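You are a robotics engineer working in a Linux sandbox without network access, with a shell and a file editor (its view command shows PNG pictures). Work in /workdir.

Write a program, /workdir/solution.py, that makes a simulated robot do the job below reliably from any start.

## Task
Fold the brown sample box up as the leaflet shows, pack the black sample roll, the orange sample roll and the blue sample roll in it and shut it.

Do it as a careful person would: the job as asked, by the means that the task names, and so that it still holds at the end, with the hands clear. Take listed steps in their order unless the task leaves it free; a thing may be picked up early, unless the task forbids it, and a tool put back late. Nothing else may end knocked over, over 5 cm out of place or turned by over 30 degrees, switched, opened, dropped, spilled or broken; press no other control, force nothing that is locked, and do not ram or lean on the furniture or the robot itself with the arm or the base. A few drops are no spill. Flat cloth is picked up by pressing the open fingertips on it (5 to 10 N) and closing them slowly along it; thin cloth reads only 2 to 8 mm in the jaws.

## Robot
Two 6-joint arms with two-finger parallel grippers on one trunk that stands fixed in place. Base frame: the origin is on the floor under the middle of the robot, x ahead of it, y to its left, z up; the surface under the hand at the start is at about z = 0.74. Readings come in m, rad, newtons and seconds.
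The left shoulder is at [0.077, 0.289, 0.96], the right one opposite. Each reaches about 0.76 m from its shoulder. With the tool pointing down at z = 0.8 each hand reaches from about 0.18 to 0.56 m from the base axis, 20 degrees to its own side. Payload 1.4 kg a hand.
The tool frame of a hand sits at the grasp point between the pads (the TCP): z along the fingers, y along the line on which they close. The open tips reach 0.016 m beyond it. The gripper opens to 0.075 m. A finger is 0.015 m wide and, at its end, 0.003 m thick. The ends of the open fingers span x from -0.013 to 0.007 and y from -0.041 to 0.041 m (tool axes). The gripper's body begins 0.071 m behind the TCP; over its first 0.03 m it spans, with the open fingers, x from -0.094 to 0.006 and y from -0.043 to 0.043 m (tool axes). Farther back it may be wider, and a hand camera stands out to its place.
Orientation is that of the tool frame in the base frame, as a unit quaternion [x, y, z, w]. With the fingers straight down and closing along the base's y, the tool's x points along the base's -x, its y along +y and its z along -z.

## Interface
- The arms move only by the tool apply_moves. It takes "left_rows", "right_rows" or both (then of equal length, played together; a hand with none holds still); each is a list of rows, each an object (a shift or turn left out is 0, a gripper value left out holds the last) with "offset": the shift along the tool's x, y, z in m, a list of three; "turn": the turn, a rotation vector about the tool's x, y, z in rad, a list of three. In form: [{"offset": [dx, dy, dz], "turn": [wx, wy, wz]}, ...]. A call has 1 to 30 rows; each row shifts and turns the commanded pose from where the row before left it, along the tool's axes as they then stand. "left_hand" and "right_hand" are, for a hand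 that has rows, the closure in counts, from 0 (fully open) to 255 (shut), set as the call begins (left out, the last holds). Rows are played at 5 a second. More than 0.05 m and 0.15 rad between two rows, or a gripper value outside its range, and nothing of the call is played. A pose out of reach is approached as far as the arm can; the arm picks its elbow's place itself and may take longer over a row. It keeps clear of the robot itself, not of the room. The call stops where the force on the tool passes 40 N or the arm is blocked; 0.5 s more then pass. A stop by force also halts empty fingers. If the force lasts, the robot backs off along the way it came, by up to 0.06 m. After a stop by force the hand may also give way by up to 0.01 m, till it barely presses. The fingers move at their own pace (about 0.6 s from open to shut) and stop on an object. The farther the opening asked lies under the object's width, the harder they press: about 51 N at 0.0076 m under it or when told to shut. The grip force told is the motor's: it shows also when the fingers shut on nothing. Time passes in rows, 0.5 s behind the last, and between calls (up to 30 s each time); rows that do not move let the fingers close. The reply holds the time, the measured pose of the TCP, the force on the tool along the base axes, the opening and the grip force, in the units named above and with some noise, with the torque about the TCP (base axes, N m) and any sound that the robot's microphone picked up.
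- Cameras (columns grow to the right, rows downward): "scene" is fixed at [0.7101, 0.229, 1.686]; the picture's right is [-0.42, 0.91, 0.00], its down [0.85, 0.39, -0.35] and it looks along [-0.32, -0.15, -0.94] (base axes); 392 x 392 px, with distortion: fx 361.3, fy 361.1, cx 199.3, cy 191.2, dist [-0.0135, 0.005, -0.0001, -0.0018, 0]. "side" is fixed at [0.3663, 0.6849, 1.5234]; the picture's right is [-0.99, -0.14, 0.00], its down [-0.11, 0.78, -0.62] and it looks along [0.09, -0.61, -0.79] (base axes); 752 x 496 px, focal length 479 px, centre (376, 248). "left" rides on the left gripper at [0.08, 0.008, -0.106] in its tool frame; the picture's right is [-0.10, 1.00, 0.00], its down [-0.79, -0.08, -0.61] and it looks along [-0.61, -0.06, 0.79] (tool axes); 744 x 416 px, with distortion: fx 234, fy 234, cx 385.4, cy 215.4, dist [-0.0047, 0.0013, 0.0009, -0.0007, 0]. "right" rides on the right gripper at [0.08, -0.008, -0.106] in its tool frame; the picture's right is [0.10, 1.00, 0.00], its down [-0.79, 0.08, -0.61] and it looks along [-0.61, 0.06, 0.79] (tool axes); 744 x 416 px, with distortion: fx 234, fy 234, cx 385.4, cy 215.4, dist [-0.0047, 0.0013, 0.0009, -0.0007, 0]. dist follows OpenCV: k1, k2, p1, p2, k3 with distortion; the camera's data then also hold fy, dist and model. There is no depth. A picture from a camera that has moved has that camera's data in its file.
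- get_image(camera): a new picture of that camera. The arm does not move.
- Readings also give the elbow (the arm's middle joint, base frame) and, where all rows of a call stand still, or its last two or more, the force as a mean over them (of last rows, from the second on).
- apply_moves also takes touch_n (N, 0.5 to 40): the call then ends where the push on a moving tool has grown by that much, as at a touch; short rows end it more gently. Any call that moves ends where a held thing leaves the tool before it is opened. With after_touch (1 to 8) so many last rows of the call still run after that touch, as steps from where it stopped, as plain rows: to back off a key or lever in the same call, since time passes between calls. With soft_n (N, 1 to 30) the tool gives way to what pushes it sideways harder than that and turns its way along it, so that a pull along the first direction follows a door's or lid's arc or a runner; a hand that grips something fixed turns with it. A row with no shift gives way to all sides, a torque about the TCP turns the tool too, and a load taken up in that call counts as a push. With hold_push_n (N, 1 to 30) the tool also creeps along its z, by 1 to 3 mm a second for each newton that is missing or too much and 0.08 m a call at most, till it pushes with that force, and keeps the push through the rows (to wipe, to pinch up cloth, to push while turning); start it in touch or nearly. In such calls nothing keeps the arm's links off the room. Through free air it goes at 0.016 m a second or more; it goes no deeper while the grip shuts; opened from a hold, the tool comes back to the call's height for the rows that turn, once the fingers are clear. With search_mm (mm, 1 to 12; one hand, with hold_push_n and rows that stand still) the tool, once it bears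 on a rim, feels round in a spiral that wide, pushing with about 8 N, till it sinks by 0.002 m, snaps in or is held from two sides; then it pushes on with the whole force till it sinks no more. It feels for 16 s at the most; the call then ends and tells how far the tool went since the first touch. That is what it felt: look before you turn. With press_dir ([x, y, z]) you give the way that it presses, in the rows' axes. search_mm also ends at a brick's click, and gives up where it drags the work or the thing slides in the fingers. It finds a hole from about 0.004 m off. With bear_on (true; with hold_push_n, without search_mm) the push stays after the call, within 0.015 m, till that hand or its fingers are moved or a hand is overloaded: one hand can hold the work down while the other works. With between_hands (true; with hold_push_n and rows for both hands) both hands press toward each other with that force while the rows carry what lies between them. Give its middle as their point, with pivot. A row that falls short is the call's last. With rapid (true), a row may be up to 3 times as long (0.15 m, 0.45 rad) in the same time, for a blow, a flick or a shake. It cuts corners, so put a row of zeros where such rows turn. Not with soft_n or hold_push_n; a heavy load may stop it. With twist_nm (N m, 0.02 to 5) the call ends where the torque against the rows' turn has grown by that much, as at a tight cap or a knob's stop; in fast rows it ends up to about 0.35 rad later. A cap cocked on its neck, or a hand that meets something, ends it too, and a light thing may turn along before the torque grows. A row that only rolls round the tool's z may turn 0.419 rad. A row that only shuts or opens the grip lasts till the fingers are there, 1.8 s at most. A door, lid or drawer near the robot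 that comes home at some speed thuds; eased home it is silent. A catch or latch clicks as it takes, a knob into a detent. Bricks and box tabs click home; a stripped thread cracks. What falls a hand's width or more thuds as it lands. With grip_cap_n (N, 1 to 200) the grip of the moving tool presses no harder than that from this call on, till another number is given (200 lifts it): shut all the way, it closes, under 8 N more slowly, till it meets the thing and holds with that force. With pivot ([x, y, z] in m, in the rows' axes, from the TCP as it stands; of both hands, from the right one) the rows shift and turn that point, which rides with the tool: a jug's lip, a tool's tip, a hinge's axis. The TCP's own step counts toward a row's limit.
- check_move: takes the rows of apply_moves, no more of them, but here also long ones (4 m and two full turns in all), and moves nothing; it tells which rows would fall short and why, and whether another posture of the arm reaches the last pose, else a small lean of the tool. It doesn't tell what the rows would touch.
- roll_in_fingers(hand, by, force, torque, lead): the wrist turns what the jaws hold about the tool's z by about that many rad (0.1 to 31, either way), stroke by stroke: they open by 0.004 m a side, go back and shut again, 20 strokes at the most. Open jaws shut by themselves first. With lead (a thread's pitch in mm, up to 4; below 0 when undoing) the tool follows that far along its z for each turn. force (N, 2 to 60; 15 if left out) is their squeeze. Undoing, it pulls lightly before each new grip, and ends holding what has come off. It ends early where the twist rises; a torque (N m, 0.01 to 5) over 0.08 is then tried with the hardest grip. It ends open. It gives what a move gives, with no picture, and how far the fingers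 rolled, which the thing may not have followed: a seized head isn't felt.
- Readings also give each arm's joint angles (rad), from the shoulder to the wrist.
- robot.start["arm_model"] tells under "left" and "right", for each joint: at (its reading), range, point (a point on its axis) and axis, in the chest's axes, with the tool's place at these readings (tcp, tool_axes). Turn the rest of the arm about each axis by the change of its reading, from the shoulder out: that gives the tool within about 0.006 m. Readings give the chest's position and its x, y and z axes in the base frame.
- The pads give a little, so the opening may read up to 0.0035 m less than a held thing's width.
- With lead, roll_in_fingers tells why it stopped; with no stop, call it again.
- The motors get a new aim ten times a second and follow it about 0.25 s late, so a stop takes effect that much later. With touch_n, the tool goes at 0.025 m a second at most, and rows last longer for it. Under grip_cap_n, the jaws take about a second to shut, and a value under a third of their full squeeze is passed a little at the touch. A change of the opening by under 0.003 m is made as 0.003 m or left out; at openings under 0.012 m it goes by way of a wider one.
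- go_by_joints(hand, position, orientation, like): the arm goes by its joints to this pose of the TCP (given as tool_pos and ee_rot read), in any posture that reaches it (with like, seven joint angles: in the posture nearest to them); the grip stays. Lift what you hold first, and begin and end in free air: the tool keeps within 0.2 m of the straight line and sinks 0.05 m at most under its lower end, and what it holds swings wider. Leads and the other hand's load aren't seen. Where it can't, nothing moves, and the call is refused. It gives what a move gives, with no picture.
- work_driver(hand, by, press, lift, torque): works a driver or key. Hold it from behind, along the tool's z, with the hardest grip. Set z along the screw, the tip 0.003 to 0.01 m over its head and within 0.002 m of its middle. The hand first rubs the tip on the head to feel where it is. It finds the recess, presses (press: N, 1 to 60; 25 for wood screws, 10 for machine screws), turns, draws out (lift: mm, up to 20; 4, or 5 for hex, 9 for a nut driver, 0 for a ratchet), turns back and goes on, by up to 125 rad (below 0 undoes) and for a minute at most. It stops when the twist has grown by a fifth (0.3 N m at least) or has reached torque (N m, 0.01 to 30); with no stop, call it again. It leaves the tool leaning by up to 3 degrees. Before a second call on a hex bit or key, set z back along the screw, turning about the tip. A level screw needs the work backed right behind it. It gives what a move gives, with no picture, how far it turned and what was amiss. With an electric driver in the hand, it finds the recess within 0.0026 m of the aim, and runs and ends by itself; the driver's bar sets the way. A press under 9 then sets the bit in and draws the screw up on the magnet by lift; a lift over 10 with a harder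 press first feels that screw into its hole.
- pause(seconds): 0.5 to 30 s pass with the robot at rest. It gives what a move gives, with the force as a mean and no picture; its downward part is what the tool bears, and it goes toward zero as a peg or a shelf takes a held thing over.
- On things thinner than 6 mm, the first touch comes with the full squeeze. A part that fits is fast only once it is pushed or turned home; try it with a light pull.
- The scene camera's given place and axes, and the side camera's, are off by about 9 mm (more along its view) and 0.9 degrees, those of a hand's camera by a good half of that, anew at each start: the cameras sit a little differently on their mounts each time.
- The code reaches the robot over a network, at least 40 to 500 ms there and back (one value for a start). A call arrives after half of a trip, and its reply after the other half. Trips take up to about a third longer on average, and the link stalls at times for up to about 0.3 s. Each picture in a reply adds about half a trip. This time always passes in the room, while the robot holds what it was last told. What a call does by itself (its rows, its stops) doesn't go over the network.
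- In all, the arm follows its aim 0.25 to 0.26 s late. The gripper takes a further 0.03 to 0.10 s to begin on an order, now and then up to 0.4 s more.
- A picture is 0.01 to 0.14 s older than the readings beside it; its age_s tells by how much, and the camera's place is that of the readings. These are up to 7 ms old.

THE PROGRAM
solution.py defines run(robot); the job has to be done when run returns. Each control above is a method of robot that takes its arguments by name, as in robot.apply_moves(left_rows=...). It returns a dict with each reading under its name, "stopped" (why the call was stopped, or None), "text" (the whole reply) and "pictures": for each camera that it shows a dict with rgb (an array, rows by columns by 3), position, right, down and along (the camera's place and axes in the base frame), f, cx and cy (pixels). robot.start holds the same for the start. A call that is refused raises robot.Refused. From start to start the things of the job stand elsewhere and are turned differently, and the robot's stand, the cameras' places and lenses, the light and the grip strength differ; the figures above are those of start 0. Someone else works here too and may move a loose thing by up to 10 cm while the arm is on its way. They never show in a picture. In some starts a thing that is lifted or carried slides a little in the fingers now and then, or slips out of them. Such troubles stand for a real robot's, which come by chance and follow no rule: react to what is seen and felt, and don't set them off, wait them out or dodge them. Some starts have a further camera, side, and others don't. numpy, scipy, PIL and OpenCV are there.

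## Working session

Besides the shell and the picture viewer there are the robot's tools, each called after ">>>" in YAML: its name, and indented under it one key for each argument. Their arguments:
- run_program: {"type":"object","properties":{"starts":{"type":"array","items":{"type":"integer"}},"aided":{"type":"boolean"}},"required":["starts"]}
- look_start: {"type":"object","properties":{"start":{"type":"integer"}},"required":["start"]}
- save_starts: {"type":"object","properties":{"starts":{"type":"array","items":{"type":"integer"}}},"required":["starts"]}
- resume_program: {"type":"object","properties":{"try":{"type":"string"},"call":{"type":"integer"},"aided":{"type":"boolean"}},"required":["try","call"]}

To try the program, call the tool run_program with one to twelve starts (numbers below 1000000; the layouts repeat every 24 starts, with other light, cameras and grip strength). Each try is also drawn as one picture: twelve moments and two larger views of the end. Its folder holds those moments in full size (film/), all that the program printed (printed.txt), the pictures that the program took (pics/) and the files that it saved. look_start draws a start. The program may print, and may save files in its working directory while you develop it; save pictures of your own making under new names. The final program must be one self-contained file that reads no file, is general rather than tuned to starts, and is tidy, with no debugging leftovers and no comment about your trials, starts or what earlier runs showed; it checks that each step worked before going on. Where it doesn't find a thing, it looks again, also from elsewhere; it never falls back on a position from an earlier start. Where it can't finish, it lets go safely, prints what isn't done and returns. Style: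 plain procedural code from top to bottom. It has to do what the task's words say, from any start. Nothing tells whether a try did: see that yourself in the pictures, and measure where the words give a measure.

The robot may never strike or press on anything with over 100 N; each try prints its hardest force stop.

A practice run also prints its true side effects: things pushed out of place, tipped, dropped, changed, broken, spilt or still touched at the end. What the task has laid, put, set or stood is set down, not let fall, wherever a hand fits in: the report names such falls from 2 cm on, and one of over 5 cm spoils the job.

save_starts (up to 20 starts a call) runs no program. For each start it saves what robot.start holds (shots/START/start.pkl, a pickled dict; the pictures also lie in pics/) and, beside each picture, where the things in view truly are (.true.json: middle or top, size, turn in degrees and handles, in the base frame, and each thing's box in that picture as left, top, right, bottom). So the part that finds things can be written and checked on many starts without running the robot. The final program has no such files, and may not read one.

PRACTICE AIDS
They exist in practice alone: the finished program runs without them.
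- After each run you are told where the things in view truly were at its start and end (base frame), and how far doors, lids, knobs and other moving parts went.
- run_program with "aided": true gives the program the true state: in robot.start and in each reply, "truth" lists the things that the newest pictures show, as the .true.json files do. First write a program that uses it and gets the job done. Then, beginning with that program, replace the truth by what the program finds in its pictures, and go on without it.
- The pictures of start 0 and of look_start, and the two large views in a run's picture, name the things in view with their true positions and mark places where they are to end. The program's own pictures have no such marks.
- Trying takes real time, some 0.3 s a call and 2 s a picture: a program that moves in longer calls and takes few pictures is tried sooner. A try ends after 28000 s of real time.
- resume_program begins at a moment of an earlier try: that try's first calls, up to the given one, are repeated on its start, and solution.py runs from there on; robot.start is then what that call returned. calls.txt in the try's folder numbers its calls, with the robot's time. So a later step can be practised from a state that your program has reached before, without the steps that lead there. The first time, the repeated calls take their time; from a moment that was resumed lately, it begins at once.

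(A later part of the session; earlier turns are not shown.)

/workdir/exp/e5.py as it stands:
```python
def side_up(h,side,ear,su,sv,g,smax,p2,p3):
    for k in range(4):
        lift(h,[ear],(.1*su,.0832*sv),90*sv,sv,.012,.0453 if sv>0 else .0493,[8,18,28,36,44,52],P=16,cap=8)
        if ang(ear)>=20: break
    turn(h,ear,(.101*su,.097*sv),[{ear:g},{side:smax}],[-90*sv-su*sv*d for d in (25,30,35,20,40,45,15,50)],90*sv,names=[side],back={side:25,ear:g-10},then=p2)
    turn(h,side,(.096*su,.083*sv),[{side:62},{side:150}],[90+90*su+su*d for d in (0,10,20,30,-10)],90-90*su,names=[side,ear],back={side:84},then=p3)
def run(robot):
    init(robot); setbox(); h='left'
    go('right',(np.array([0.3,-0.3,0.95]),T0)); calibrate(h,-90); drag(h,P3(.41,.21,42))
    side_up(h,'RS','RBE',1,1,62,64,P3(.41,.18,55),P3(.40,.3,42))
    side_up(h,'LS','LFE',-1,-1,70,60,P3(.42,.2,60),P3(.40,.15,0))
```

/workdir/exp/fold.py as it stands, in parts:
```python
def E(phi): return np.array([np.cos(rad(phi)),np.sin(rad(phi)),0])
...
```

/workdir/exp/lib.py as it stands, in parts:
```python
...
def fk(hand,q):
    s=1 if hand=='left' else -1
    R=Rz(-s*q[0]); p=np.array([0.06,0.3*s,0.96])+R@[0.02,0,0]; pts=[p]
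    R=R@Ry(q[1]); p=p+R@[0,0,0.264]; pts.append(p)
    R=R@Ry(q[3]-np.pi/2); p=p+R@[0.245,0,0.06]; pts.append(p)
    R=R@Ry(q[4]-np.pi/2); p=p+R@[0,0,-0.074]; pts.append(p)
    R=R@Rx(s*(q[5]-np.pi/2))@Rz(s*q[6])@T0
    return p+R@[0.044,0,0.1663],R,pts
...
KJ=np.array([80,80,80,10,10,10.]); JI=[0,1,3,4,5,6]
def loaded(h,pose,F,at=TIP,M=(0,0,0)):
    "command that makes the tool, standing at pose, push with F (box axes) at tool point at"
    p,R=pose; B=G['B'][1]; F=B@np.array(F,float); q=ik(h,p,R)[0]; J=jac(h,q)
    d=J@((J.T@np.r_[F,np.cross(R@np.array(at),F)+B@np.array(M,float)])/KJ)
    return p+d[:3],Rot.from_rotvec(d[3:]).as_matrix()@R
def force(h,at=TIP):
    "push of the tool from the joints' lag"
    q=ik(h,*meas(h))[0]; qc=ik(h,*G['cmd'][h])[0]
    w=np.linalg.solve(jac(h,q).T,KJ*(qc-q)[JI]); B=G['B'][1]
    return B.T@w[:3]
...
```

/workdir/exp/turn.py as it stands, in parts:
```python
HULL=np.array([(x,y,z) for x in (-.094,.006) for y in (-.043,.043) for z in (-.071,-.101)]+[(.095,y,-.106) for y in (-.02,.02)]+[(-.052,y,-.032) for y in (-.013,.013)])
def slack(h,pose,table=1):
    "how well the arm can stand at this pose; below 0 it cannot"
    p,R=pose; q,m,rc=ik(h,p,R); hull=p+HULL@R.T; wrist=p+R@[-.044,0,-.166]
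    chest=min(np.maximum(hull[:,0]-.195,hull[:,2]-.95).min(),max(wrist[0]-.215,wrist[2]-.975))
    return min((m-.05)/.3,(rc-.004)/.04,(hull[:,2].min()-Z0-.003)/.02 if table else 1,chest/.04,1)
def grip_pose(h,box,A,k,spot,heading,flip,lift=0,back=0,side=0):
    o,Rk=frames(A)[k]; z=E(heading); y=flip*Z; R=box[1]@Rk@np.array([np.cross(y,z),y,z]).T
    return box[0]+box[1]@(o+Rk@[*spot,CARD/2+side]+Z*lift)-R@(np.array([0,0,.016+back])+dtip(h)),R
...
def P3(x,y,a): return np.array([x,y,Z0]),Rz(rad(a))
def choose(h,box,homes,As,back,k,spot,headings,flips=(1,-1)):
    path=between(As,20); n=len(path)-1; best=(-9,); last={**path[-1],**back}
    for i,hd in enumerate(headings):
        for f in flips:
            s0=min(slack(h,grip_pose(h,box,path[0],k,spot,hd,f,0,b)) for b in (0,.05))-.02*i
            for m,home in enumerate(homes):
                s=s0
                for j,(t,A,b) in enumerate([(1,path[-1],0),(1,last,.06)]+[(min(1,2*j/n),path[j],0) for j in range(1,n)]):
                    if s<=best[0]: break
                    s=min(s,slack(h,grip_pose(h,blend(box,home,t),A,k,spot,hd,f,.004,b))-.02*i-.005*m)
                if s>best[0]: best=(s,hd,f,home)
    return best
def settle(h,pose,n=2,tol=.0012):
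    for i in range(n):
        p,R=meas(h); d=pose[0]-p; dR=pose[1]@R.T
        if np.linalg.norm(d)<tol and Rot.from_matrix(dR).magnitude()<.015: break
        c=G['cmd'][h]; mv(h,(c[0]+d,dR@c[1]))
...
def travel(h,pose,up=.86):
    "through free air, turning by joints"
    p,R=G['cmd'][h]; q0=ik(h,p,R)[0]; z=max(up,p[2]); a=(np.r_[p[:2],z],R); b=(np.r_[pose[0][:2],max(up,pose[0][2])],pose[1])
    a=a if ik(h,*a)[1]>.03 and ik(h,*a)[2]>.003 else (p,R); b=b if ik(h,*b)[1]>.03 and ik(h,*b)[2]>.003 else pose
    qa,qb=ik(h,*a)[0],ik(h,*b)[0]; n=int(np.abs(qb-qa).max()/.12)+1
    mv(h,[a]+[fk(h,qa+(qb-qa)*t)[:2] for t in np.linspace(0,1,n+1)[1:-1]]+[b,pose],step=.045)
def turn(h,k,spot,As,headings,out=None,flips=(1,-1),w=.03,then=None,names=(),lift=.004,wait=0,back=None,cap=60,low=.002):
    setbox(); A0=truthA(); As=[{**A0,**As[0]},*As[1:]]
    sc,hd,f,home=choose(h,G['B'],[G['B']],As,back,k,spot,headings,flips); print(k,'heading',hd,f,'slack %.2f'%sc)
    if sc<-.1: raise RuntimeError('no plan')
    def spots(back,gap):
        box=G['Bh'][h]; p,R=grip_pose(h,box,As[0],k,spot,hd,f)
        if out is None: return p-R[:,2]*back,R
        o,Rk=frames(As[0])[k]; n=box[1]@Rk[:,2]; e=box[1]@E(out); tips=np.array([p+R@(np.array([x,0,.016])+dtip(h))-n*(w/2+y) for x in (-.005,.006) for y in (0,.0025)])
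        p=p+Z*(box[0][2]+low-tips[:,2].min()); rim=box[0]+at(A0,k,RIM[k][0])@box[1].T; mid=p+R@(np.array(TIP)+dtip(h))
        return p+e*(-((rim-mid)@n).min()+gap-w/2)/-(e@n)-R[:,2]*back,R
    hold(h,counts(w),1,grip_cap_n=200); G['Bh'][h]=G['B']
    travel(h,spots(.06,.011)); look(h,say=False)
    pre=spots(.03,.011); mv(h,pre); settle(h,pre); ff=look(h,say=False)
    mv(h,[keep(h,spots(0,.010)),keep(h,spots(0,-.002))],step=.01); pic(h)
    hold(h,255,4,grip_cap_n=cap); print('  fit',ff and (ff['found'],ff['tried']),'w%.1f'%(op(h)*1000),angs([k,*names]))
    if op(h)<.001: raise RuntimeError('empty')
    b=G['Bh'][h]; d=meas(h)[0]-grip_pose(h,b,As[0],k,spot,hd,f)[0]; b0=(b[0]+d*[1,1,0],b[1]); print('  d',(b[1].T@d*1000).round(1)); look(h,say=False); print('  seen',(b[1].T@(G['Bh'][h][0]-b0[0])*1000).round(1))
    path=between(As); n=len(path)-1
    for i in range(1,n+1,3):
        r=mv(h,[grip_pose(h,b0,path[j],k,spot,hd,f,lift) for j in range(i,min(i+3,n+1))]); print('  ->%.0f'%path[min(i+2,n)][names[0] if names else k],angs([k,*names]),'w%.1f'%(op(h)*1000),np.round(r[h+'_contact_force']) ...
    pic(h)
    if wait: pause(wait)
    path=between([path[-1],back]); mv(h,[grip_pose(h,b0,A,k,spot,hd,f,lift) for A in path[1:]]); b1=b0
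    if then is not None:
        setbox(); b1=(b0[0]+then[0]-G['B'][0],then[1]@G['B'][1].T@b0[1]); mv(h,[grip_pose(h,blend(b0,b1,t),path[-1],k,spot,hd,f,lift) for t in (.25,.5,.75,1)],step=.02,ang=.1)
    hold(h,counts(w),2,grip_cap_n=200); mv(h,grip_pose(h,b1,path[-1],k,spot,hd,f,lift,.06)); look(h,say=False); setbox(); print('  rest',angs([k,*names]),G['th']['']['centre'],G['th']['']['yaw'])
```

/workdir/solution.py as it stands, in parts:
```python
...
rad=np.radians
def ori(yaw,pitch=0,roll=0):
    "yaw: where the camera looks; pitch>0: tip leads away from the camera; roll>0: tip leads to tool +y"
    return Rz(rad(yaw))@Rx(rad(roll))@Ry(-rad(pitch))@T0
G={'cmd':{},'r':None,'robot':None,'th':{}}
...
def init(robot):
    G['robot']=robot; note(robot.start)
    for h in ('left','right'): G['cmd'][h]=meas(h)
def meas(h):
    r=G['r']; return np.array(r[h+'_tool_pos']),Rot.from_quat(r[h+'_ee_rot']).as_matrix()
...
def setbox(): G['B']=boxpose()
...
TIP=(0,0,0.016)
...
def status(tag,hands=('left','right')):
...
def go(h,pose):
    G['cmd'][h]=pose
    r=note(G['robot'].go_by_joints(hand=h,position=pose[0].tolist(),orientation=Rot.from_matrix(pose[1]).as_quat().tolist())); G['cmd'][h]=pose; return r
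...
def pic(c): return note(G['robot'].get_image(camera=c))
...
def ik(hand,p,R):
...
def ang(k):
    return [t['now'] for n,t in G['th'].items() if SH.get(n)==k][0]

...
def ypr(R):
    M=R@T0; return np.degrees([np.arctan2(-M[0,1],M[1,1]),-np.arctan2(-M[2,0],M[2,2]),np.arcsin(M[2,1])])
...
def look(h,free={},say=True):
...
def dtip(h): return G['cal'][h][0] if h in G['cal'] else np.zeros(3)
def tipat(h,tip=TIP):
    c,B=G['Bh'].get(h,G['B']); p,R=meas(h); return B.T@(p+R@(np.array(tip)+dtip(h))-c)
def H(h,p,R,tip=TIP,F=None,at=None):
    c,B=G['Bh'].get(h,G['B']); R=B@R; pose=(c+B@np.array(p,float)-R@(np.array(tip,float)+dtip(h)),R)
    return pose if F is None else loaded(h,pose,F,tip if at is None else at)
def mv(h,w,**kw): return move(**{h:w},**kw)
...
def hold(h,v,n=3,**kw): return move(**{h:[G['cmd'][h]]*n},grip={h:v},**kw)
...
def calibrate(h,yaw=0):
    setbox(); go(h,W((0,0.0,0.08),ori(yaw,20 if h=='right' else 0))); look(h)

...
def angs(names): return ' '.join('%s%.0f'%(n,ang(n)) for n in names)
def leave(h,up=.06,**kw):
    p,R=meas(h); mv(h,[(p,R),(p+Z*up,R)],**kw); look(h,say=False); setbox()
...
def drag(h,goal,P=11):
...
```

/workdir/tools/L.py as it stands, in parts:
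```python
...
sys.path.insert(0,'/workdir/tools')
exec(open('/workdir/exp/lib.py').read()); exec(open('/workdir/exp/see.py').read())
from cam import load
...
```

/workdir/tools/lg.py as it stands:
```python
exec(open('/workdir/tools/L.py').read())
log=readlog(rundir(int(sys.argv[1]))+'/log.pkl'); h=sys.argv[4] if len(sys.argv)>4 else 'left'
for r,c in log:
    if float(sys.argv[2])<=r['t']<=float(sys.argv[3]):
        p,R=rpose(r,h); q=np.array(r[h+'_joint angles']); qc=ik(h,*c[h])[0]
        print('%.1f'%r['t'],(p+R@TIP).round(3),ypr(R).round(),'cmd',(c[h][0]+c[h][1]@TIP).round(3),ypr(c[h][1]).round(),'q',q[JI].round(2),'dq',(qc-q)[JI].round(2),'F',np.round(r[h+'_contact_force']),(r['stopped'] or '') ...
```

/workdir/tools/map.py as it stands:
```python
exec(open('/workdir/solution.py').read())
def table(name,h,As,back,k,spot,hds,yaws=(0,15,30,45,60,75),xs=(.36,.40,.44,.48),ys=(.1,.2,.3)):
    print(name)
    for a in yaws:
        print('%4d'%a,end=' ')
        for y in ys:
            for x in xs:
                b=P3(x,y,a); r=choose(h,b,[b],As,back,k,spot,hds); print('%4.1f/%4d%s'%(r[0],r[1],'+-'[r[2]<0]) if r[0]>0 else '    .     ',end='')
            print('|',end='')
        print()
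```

View /workdir/v/a.png

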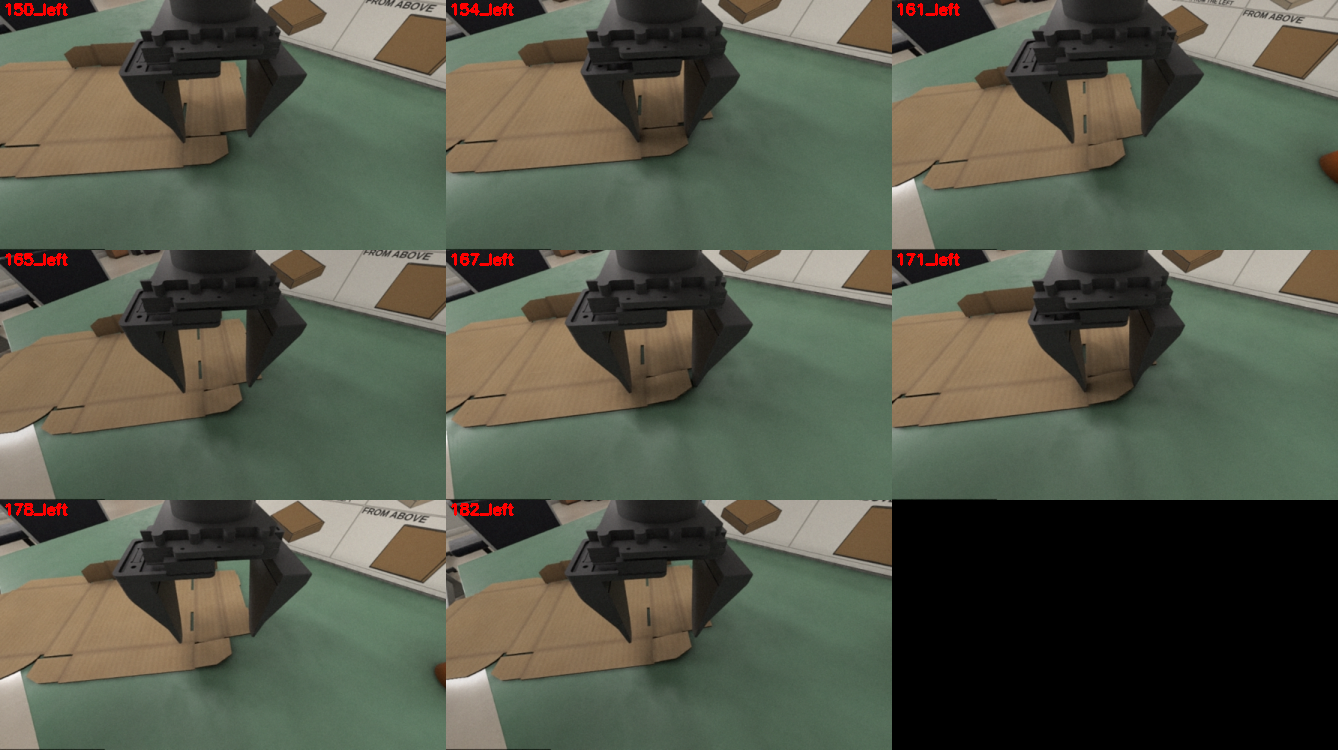

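```bash
cd /workdir
python - <<'E'
s=open('exp/lib.py').read()
a=s.index("    d=J@((J.T"); b=s.index('def force')
s=s[:a]+"    q[JI]+=J.T@np.r_[F,np.cross(R@np.array(at),F)+B@np.array(M,float)]/KJ\n    return fk(h,q)[:2]\n"+s[b:]
open('exp/lib.py','w').write(s)
s=open('exp/turn.py').read()
s=s.replace("def choose(h,box,homes,As,back,k,spot,headings,flips=(1,-1)):","def choose(h,box,homes,As,back,k,spot,headings,flips=(1,-1),out=None):\n    away=(box[0]+(0 if out is None else box[1]@E(out)*.035),box[1])")
s=s.replace("s0=min(slack(h,grip_pose(h,box,path[0],k,spot,hd,f,0,b)) for b in (0,.05))-.02*i","s0=min(slack(h,grip_pose(h,bb,path[0],k,spot,hd,f,0,b)) for bb,b in ((box,0),(away,.045)))-.02*i")
s=s.replace("As,back,k,spot,headings,flips); print(k,'heading'","As,back,k,spot,headings,flips,out); print(k,'heading'").replace("spots(.06,.011)","spots(.045,.011)").replace("pre=spots(.03,.011)","pre=spots(.025,.011)")
open('exp/turn.py','w').write(s)
s=open('tools/map.py').read()
s=s.replace("ys=(.1,.2,.3))","ys=(.1,.2,.3),out=None)").replace("k,spot,hds);","k,spot,hds,out=out);")
open('tools/map.py','w').write(s)
E
./mk e5; python - <<'E'
exec(open('/workdir/tools/map.py').read())
for side,ear,su,sv,g in (('LS','LFE',-1,-1,75),('LS','LFE',-1,-1,85)):
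    table(ear+str(g),'left',[{ear:g},{side:58}],{side:25},ear,(.099*su,.096*sv),[-90*sv-su*sv*d for d in (25,30,35,40,20,45,50)],yaws=(15,30,45,60),xs=(.34,.38,.42,.46),ys=(.2,.3,.38),out=-90)
E
```

```text
LFE75
  15     .         .         .      0.3/  45+|    .         .      0.0/  60+ 0.5/  50+|    .         .      0.1/  65+ 0.6/  50+|
  30     .      0.2/  55+ 0.6/  45+ 0.3/  40+|    .      0.4/  60+ 0.8/  45+ 0.5/  45+|    .      0.4/  60+ 0.9/  50+ 0.7/  45+|
  45  0.6/  65+ 0.3/  60+    .         .     | 0.8/  60+ 0.9/  50+ 0.8/  45+ 0.4/  40+| 0.8/  60+ 0.9/  50+ 0.9/  45+ 0.4/  40+|
  60     .         .         .         .     | 0.9/  60+ 0.5/  55+ 0.1/  55+    .     | 1.0/  55+ 0.9/  50+ 0.6/  45+ 0.2/  40+|
LFE85
  15     .         .         .      0.4/  50+|    .         .      0.2/  65+ 0.5/  50+|    .         .      0.2/  65+ 0.5/  50+|
  30     .      0.4/  65+ 0.8/  50+ 0.6/  40+|    .      0.4/  65+ 0.8/  55+ 0.9/  45+|    .      0.4/  65+ 0.8/  50+ 0.9/  45+|
  45  0.7/  70+ 1.0/  60+ 0.9/  50+ 0.6/  40+| 0.7/  70+ 1.0/  60+ 0.9/  50+ 0.9/  45+| 0.7/  65+ 1.0/  55+ 0.9/  50+ 0.9/  45+|
  60  0.8/  65- 0.8/  70+ 0.2/  70+    .     | 1.0/  65+ 1.0/  65+ 1.0/  55+ 0.6/  45+| 1.0/  65+ 1.0/  60+ 0.9/  50+ 0.6/  40+|
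```

```bash
cd /workdir; cat > exp/two.py <<'E'
OTHER={'left':'right','right':'left'}
REST={h:(np.array([.30,.36*s,.93]),ori(0)) for h,s in (('left',1),('right',-1))}
def balls(h,pose):
    p,R=pose; pts=fk(h,ik(h,p,R)[0])[2]
    c=[p+R@np.array(x) for x in ((0,0,0),(-.02,0,-.04),(-.07,0,-.085),(-.02,0,-.085),(.08,0,-.106),(-.044,0,-.13))]+[pts[3],pts[2],(pts[1]+pts[2])/2,pts[1]]
    return np.array(c),np.array([.02,.045,.05,.05,.03,.05,.06,.055,.05,.06])
def apart(h,pose,others):
    a,ra=balls(h,pose); return min([(np.linalg.norm(a[:,None]-b,axis=2)-ra[:,None]-rb).min() for b,rb in others]+[1])
def tip_pose(h,box,p,R,tip=TIP): R=box[1]@R; return box[0]+box[1]@np.array(p,float)-R@(np.array(tip,float)+dtip(h)),R
def best_turn(h,points,cands,others=[],F=None,low=0):
    b=G['B']; best=(-99,)
    for cost,R in cands:
        s=1-cost
        for p in points:
            pose=tip_pose(h,b,p,R); s=min(s,slack(h,pose)-cost,apart(h,pose,others)/.04-cost,((pose[0]+HULL[:10]@pose[1].T)[:,2].min()-Z0-low)/.01-cost)
            if F is not None: s=min(s,slack(h,loaded(h,pose,F),0)-cost)
            if s<=best[0]: break
        if s>best[0]: best=(s,R)
    return best
def park(h):
    travel(h,REST[h],.88)
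def press(h,spots,others,P=14):
    setbox(); cands=[((abs(p)+abs(r))*.004,ori(y,p,r)) for p in (0,15,30,42) for r in (0,-20,20,-40,40) for y in range(-180,180,30) if np.hypot(p,r)<52]
    s,R,p=max(((*best_turn(h,[(*p,.003),(*p,.06)],cands,others,(0,0,-P),.02),p) for p in spots),key=lambda t:t[0]); print('press',h,p,'%.2f'%s,ypr(R).round())
    G['Bh'][h]=G['B']; hold(h,255,1,grip_cap_n=200); travel(h,H(h,(*p,.06),R),.84); look(h,say=False); mv(h,H(h,(*p,.012),R))
    r=mv(h,H(h,(*p,.003),R,F=(0,0,-P)),step=.012); status('pressed',(h,)); return [balls(h,meas(h))]
def ear_path(su,sv,es,r=.029,z=.012):
    return [np.array([su*(.0865-r*np.sin(t)+.008*np.cos(t)),sv*(.0832+r*np.cos(t)+.006*np.sin(t)),z]) for t in rad(es)]
def ear_plan(h,su,sv,others=[]):
    pts=ear_path(su,sv,[-20,30,90,145]); pts+=[pts[0]+Z*.045]
    s,R=best_turn(h,pts,[(abs(d)*.003+abs(r)*.005+abs(p-35)*.005,ori(-90*sv+d,p,r)) for p in (35,25,45,15) for d in (0,-20,20,-40,40) for r in (0,-15,15,-30,30)],others,low=.012)
    return s,R,[balls(h,tip_pose(h,G['B'],p,R)) for p in pts]
def ear_in(h,name,su,sv,others,emax=150):
    setbox(); s,R,_=ear_plan(h,su,sv,others); print(name,'%.2f'%s,ypr(R).round()); pts=ear_path(su,sv,np.r_[-20,np.arange(10,emax+1,20)])
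    G['Bh'][h]=G['B']; hold(h,255,1,grip_cap_n=200); travel(h,H(h,pts[0]+Z*.045,R),.84); look(h,say=False); pre=H(h,pts[0]+Z*.02,R); mv(h,pre); settle(h,pre)
    off=G['cmd'][h][0]-meas(h)[0],G['cmd'][h][1]@meas(h)[1].T; K=lambda p,F=None:(lambda q:(q[0]+off[0],off[1]@q[1]))(H(h,p,R,F=F))
    mv(h,K(pts[0]))
    for i in range(1,len(pts),2):
        w=[]
        for j in range(i,min(i+2,len(pts))):
            t=rad(j*20-10); w.append(K(pts[j],(1+j*.35)*np.array([-su*np.cos(t),-sv*np.sin(t),0])))
        mv(h,w,step=.012); print('  ->%d'%(j*20-10),angs([name,name[0]+'S']),(tipat(h)*1000).round(),(pts[j]*1000).round(),np.round(G['r'][h+'_contact_force']))
    pic(h); mv(h,[K(p) for p in ear_path(su,sv,[110,80,50])]+[K(ear_path(su,sv,[50])[0]+Z*.06)],step=.02); look(h,say=False); print('  rest',angs([name,name[0]+'S']),G['th']['']['centre'],G['th']['']['yaw'])
def ears(h,sv,spots):
    setbox(); o=OTHER[h]; others=press(o,spots,ear_plan(h,1,sv)[2]+ear_plan(h,-1,sv)[2])
    for su in (1,-1): ear_in(h,'LR'[su>0]+'FB'[sv>0]+'E',su,sv,others)
    leave(o)
def resume(robot):
    init(robot); pic('scene'); setbox()
def cal(h):
    if h not in G['cal']: hold(h,0,3,grip_cap_n=200); look(h,say=False)
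E
sed -i 's#exp/turn.py#exp/turn.py exp/two.py#' mk
python - <<'E'
s=open('exp/e5.py').read(); s=s[:s.index('def run')]
s=s.replace("if ang(ear)>=20: break","if ang(ear)>=g-44: break")
open('exp/side.py','w').write(s)
E
sed -i 's#exp/two.py#exp/two.py exp/side.py#' mk
cat > exp/e7.py <<'E'
def run(robot):
    resume(robot); h='left'; calibrate(h,-90); drag(h,P3(.39,.32,42))
    side_up(h,'LS','LFE',-1,-1,75,60,P3(.42,.2,60),P3(.39,.14,15))
    print('T',G['r']['t']); park('left'); go('right',(np.array([0.36,-0.25,0.84]),ori(0))); cal('right')
    ears('left',1,[(0,-.105),(-.04,-.105),(-.03,-.15),(0,-.05)]); park('right')
    ears('right',-1,[(0,.105),(0,.16),(0,.05)])
E
./mk e7; python - <<'E'
exec(open('/workdir/solution.py').read())
for b in [(.39,.14,15),(.39,.14,0),(.39,.08,15),(.42,.14,15),(.37,.1,0),(.40,.18,10)]:
    G['B']=P3(*b); print(b,end=' ')
    for h,sv,spots in (('left',1,[(0,-.105),(-.04,-.105),(-.03,-.15),(0,-.05)]),('right',-1,[(0,.105),(0,.16),(0,.05)])):
        P=[ear_plan(h,su,sv) for su in (1,-1)]; print([(round(p[0],2),ypr(p[1]).round().tolist()) for p in P],end=' ')
        cands=[((abs(p)+abs(r))*.004,ori(y,p,r)) for p in (0,15,30,42) for r in (0,-20,20,-40,40) for y in range(-180,180,30) if np.hypot(p,r)<52]
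        s,R,p=max(((*best_turn(OTHER[h],[(*p,.003),(*p,.06)],cands,P[0][2]+P[1][2],(0,0,-14),.02),p) for p in spots),key=lambda t:t[0]); print(p,round(s,2),ypr(R).round(),end=' | ')
    print()
E
```

```text
(0.39, 0.14, 15) [(1.0, [-90.0, 35.0, 0.0]), (0.86, [-110.0, 35.0, -15.0])] (-0.04, -0.105) 1.0 [-30.   0.   0.] | [(0.93, [90.0, 35.0, -15.0]), (1.0, [90.0, 35.0, 0.0])] (0, 0.105) 1.0 [-0.  0.  0.] | 
(0.39, 0.14, 0) [(1.0, [-90.0, 35.0, 0.0]), (1.0, [-90.0, 35.0, 0.0])] (-0.04, -0.105) 1.0 [-30.   0.   0.] | [(1.0, [90.0, 35.0, 0.0]), (1.0, [90.0, 35.0, 0.0])] (0, 0.105) 1.0 [-0.  0.  0.] | 
(0.39, 0.08, 15) [(1.0, [-90.0, 35.0, 0.0]), (0.86, [-110.0, 35.0, -15.0])] (0, -0.105) 1.0 [-30.   0.   0.] | [(0.94, [70.0, 35.0, 0.0]), (1.0, [90.0, 35.0, 0.0])] (0, 0.105) 1.0 [-0.  0.  0.] | 
(0.42, 0.14, 15) [(1.0, [-90.0, 35.0, 0.0]), (0.95, [-90.0, 25.0, 0.0])] (-0.03, -0.15) 1.0 [-60.   0.   0.] | [(0.85, [90.0, 35.0, -30.0]), (1.0, [90.0, 35.0, 0.0])] (0, 0.105) 1.0 [-30.   0.   0.] | 
(0.37, 0.1, 0) [(1.0, [-90.0, 35.0, 0.0]), (0.93, [-90.0, 35.0, -15.0])] (0, -0.105) 1.0 [-30.   0.   0.] | [(1.0, [90.0, 35.0, 0.0]), (0.93, [90.0, 35.0, 15.0])] (0, 0.105) 1.0 [-0.  0.  0.] | 
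(0.4, 0.18, 10) [(1.0, [-90.0, 35.0, 0.0]), (0.93, [-90.0, 35.0, -15.0])] (-0.03, -0.15) 1.0 [-60.   0.   0.] | [(0.88, [90.0, 45.0, -15.0]), (1.0, [90.0, 35.0, 0.0])] (0, 0.105) 1.0 [-30.   0.   0.] | 
```

>>> resume_program:
  try: "040_start16"
  call: 121
  aided: true

```text
start 16: the program crashed; ended at 285 s after 95 calls; force stops 2, the hardest at 46 N; side effects: sample box left front ear is still touched; picture: runs/041_start16/film.png
truly, at the start (base frame, m): brown sample box middle [0.401, 0.112, 0.741], turned 2.0 degrees; black sample roll middle [0.259, -0.205, 0.752], turned -180.0 degrees; brown sample box inside top [0.401, 0.114, 0.743], turned 2.0 degrees; orange sample roll middle [0.545, -0.114, 0.752], turned 149.0 degrees; blue sample roll middle [0.496, -0.197, 0.752], turned -14.0 degrees; brown sample box left side middle [0.301, 0.109, 0.741], turned to 0.0 degrees (shut 90.0, open 0.0); brown sample box left front ear middle [0.305, 0.003, 0.741], turned to 0.0 degrees (shut 90.0, open 0.0); brown sample box left back ear middle [0.298, 0.214, 0.741], turned to 0.0 degrees (shut 90.0, open 0.0); brown sample box front wall middle [0.405, 0.007, 0.741], turned to -0.0 degrees (shut 90.0, open 0.0); brown sample box inner wall middle [0.406, -0.038, 0.741], turned to 0.0 degrees (shut 90.0, open 0.0); brown sample box wall top middle [0.406, -0.016, 0.741], turned to 0.0 degrees (shut 90.0, open 0.0); brown sample box back wall middle [0.398, 0.218, 0.741], turned to -0.0 degrees (shut 90.0, open 0.0); brown sample box right side middle [0.502, 0.116, 0.741], turned to 0.0 degrees (shut 90.0, open 0.0); brown sample box right front ear middle [0.505, 0.009, 0.741], turned to 0.0 degrees (shut 90.0, open 0.0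); brown sample box left lid wing middle [0.303, 0.318, 0.741], turned to 0.0 degrees (shut 90.0, open 0.0); brown sample box right back ear middle [0.498, 0.221, 0.741], turned to 0.0 degrees (shut 90.0, open 0.0)
truly, at the end (base frame, m): brown sample box middle [0.385, 0.269, 0.742], turned 45.0 degrees; black sample roll middle [0.259, -0.205, 0.752], turned -180.0 degrees; brown sample box inside top [0.384, 0.27, 0.743], turned 45.0 degrees; orange sample roll middle [0.545, -0.114, 0.752], turned 149.0 degrees; blue sample roll middle [0.496, -0.197, 0.752], turned -14.0 degrees; brown sample box left front ear middle [0.389, 0.139, 0.768], turned to 62.0 degrees (shut 90.0, open 0.0); brown sample box left side middle [0.316, 0.199, 0.75], turned to 25.8 degrees (shut 90.0, open 0.0); brown sample box front wall middle [0.46, 0.195, 0.742], turned to 0.6 degrees (shut 90.0, open 0.0); brown sample box wall top middle [0.476, 0.179, 0.742], turned to 0.0 degrees (shut 90.0, open 0.0); brown sample box inner wall middle [0.492, 0.164, 0.742], turned to -0.1 degrees (shut 90.0, open 0.0); brown sample box left back ear middle [0.241, 0.273, 0.75], turned to 0.9 degrees (shut 90.0, open 0.0); brown sample box right front ear middle [0.529, 0.263, 0.753], turned to 0.1 degrees (shut 90.0, open 0.0); brown sample box right side middle [0.453, 0.338, 0.753], turned to 37.0 degrees (shut 90.0, open 0.0); brown sample box back wall middle [0.31, 0.343, 0.742], turned to -0.0 degrees (shut 90.0, open 0.0); brown sample box right back ear middle [0.376, 0.409, 0.757], turned to 13.9 degrees (shut 90.0, open 0.0); brown sample box left lid wing middle [0.172, 0.351, 0.742], turned to 0.0 degrees (shut 90.0, open 0.0)
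truly, parts that move: brown sample box left side turns from 90 (shut) to 0 (open) degrees: 0 at the start, -0.1 to 60.7 on the way, 25.8 at the end; brown sample box left front ear turns from 90 (shut) to 0 (open) degrees: 0 at the start, 0 to 89.6 on the way, 62 at the end; brown sample box left back ear turns from 90 (shut) to 0 (open) degrees: 0 at the start, 0 to 3.1 on the way, 0.9 at the end; brown sample box front wall turns from 90 (shut) to 0 (open) degrees: -0 at the start, -2.7 to 0.8 on the way, 0.6 at the end; brown sample box inner wall turns from 90 (shut) to 0 (open) degrees: 0 at the start, -0.3 to 0 on the way, -0.1 at the end; brown sample box wall top turns from 90 (shut) to 0 (open) degrees: 0 at the start, -0.3 to 0 on the way, 0 at the end; brown sample box back wall turns from 90 (shut) to 0 (open) degrees: -0 at the start, -0.7 to 3.3 on the way, -0 at the end; brown sample box right side turns from 90 (shut) to 0 (open) degrees: 0 at the start, -0.4 to 137 on the way, 37 at the end
s the arm can: row 2 (row 2: the arm would meet the robot's body; short by 0.004 m and 0.052 rad)
| 36 w44 LFE57    | left hand out of reach, approached as far as the arm can: row 1 (row 1: the arm would meet the robot's body; short by 0.023 m and 0.052 rad)
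| 44 w44 LFE57    | left hand out of reach, approached as far as the arm can: row 1 (row 1: the arm would meet the robot's body; short by 0.031 m and 0.035 rad)
| 52 w44 LFE57 STOPPED stopped in row 2 (left hand): the force on the tool passed its limit at 46 
rest LFE28
LFE lift w40.9 [-99.7 -76.3   4. ] [ -99.9 -117.1    1.4] | 8 w11 LFE90 rest LFE49
LFE heading 40 1 slack 0.59
  fit (116, 190) w2.0 LFE78 LS1
  d [  2.5 -13.   -3.1]
  seen [13.1 -1.7  0.9]
  ->22 LFE73 LS21 w2.0 [ 2. -4.  2.] [ 0.29 -0.2  -0.07] 0
  ->45 LFE73 LS45 w2.0 [-4.  2.  4.] [ 0.21 -0.29 -0.01] 0
  ->60 LFE74 LS61 w2.0 [-4.  2.  3.] [ 0.2  -0.22  0.  ] 0
Traceback (most recent call last):
  File "solution.py", line 483, in run
    side_up(h,'LS','LFE',-1,-1,75,60,P3(.42,.2,60),P3(.39,.14,15))
    ~~~~~~~^^^^^^^^^^^^^^^^^^^^^^^^^^^^^^^^^^^^^^^^^^^^^^^^^^^^^^^
  File "solution.py", line 479, in side_up
    turn(h,ear,(.101*su,.097*sv),[{ear:g},{side:smax}],[-90*sv-su*sv*d for d in (25,30,35,20,40,45,15,50)],90*sv,names=[side],back={side:25,ear:g-10},then=p2)
    ~~~~^^^^^^^^^^^^^^^^^^^^^^^^^^^^^^^^^^^^^^^^^^^^^^^^^^^^^^^^^^^^^^^^^^^^^^^^^^^^^^^^^^^^^^^^^^^^^^^^^^^^^^^^^^^^^^^^^^^^^^^^^^^^^^^^^^^^^^^^^^^^^^^^^^^^^^
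  File "solution.py", line 422, in turn
    setbox(); b1=(b0[0]+then[0]-G['B'][0],then[1]@G['B'][1].T@b0[1]); mv(h,[grip_pose(h,blend(b0,b1,t),path[-1],k,spot,hd,f,lift) for t in (.25,.5,.75,1)],step=.02,ang=.1)
                                                                      ~~^^^^^^^^^^^^^^^^^^^^^^^^^^^^^^^^^^^^^^^^^^^^^^^^^^^^^^^^^^^^^^^^^^^^^^^^^^^^^^^^^^^^^^^^^^^^^^^^^^^
  File "solution.py", line 294, in mv
    def mv(h,w,**kw): return move(**{h:w},**kw)
                             ~~~~^^^^^^^^^^^^^^
  File "solution.py", line 65, in move
    if mg<0.02 or rc<0.002: raise RuntimeError(f'{h} limit {q.round(2)} {mg:.2f} {rc:.3f}')
                            ^^^^^^^^^^^^^^^^^^^^^^^^^^^^^^^^^^^^^^^^^^^^^^^^^^^^^^^^^^^^^^^
RuntimeError: left limit [0.65 1.47 0.   0.24 1.73 1.97 1.48] -0.19 -0.000
```

```bash
cd /workdir
ls runs | tail -1; cut -c1-200 runs/041*/printed.txt | head -70
```

```text
041_start16
tips left [ 0.0534 -2.0808 10.0645] 0.11941052194287483
   see l w30.2 [-13.2  -1.1  78.5] [17.  -2.1 78.3] [-91.7  -1.9  -0.4] 94 102 {}
drag [0.388 0.27  0.74 ] 44.0
   5.6 1.0 (0.101, 0.08, 0.003) 0 0
drag [0.387 0.269 0.74 ] 44.0
   5.6 1.0 (0.101, 0.08, 0.003) 0 0
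drag [0.384 0.267 0.74 ] 44.0
   5.6 1.0 (0.101, 0.08, 0.003) 0 0
LFE lift w53.1 [-99.5 -79.4   3.9] [-100.2 -132.4    1.7] | 8 w53 LFE12 | 18 w50 LFE23 | 28 w46 LFE33 | 36 w46 LFE40    | left hand out of reach, approached as far as the arm can: row 1 (row 1: the ar
| 44 w46 LFE41    | left hand out of reach, approached as far as the arm can: row 1 (row 1: the arm would meet the robot's body; short by 0.028 m and 0.035 rad)
| 52 w46 LFE41 STOPPED stopped in row 3 (left hand): the force on the tool passed its limit at 44 
rest LFE18
LFE lift w47.8 [-98.4 -82.8   5.3] [ -98.2 -130.5    2.9] | 8 w47 LFE29 | 18 w44 LFE40 | 28 w44 LFE52    | left hand out of reach, approached as far as the arm can: row 2 (row 2: the arm would meet th
| 36 w44 LFE57    | left hand out of reach, approached as far as the arm can: row 1 (row 1: the arm would meet the robot's body; short by 0.023 m and 0.052 rad)
| 44 w44 LFE57    | left hand out of reach, approached as far as the arm can: row 1 (row 1: the arm would meet the robot's body; short by 0.031 m and 0.035 rad)
| 52 w44 LFE57 STOPPED stopped in row 2 (left hand): the force on the tool passed its limit at 46 
rest LFE28
LFE lift w40.9 [-99.7 -76.3   4. ] [ -99.9 -117.1    1.4] | 8 w11 LFE90 rest LFE49
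LFE heading 40 1 slack 0.59
  fit (116, 190) w2.0 LFE78 LS1
  d [  2.5 -13.   -3.1]
  seen [13.1 -1.7  0.9]
  ->22 LFE73 LS21 w2.0 [ 2. -4.  2.] [ 0.29 -0.2  -0.07] 0
  ->45 LFE73 LS45 w2.0 [-4.  2.  4.] [ 0.21 -0.29 -0.01] 0
  ->60 LFE74 LS61 w2.0 [-4.  2.  3.] [ 0.2  -0.22  0.  ] 0
Traceback (most recent call last):
  File "solution.py", line 483, in run
    side_up(h,'LS','LFE',-1,-1,75,60,P3(.42,.2,60),P3(.39,.14,15))
    ~~~~~~~^^^^^^^^^^^^^^^^^^^^^^^^^^^^^^^^^^^^^^^^^^^^^^^^^^^^^^^
  File "solution.py", line 479, in side_up
    turn(h,ear,(.101*su,.097*sv),[{ear:g},{side:smax}],[-90*sv-su*sv*d for d in (25,30,35,20,40,45,15,50)],90*sv,names=[side],back={side:25,ear:g-10},then=p2)
    ~~~~^^^^^^^^^^^^^^^^^^^^^^^^^^^^^^^^^^^^^^^^^^^^^^^^^^^^^^^^^^^^^^^^^^^^^^^^^^^^^^^^^^^^^^^^^^^^^^^^^^^^^^^^^^^^^^^^^^^^^^^^^^^^^^^^^^^^^^^^^^^^^^^^^^^^^^
  File "solution.py", line 422, in turn
    setbox(); b1=(b0[0]+then[0]-G['B'][0],then[1]@G['B'][1].T@b0[1]); mv(h,[grip_pose(h,blend(b0,b1,t),path[-1],k,spot,hd,f,lift) for t in (.25,.5,.75,1)],step=.02,ang=.1)
                                                                      ~~^^^^^^^^^^^^^^^^^^^^^^^^^^^^^^^^^^^^^^^^^^^^^^^^^^^^^^^^^^^^^^^^^^^^^^^^^^^^^^^^^^^^^^^^^^^^^^^^^^^
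  File "solution.py", line 294, in mv
    def mv(h,w,**kw): return move(**{h:w},**kw)
                             ~~~~^^^^^^^^^^^^^^
  File "solution.py", line 65, in move
    if mg<0.02 or rc<0.002: raise RuntimeError(f'{h} limit {q.round(2)} {mg:.2f} {rc:.3f}')
                            ^^^^^^^^^^^^^^^^^^^^^^^^^^^^^^^^^^^^^^^^^^^^^^^^^^^^^^^^^^^^^^^
RuntimeError: left limit [0.65 1.47 0.   0.24 1.73 1.97 1.48] -0.19 -0.000
```

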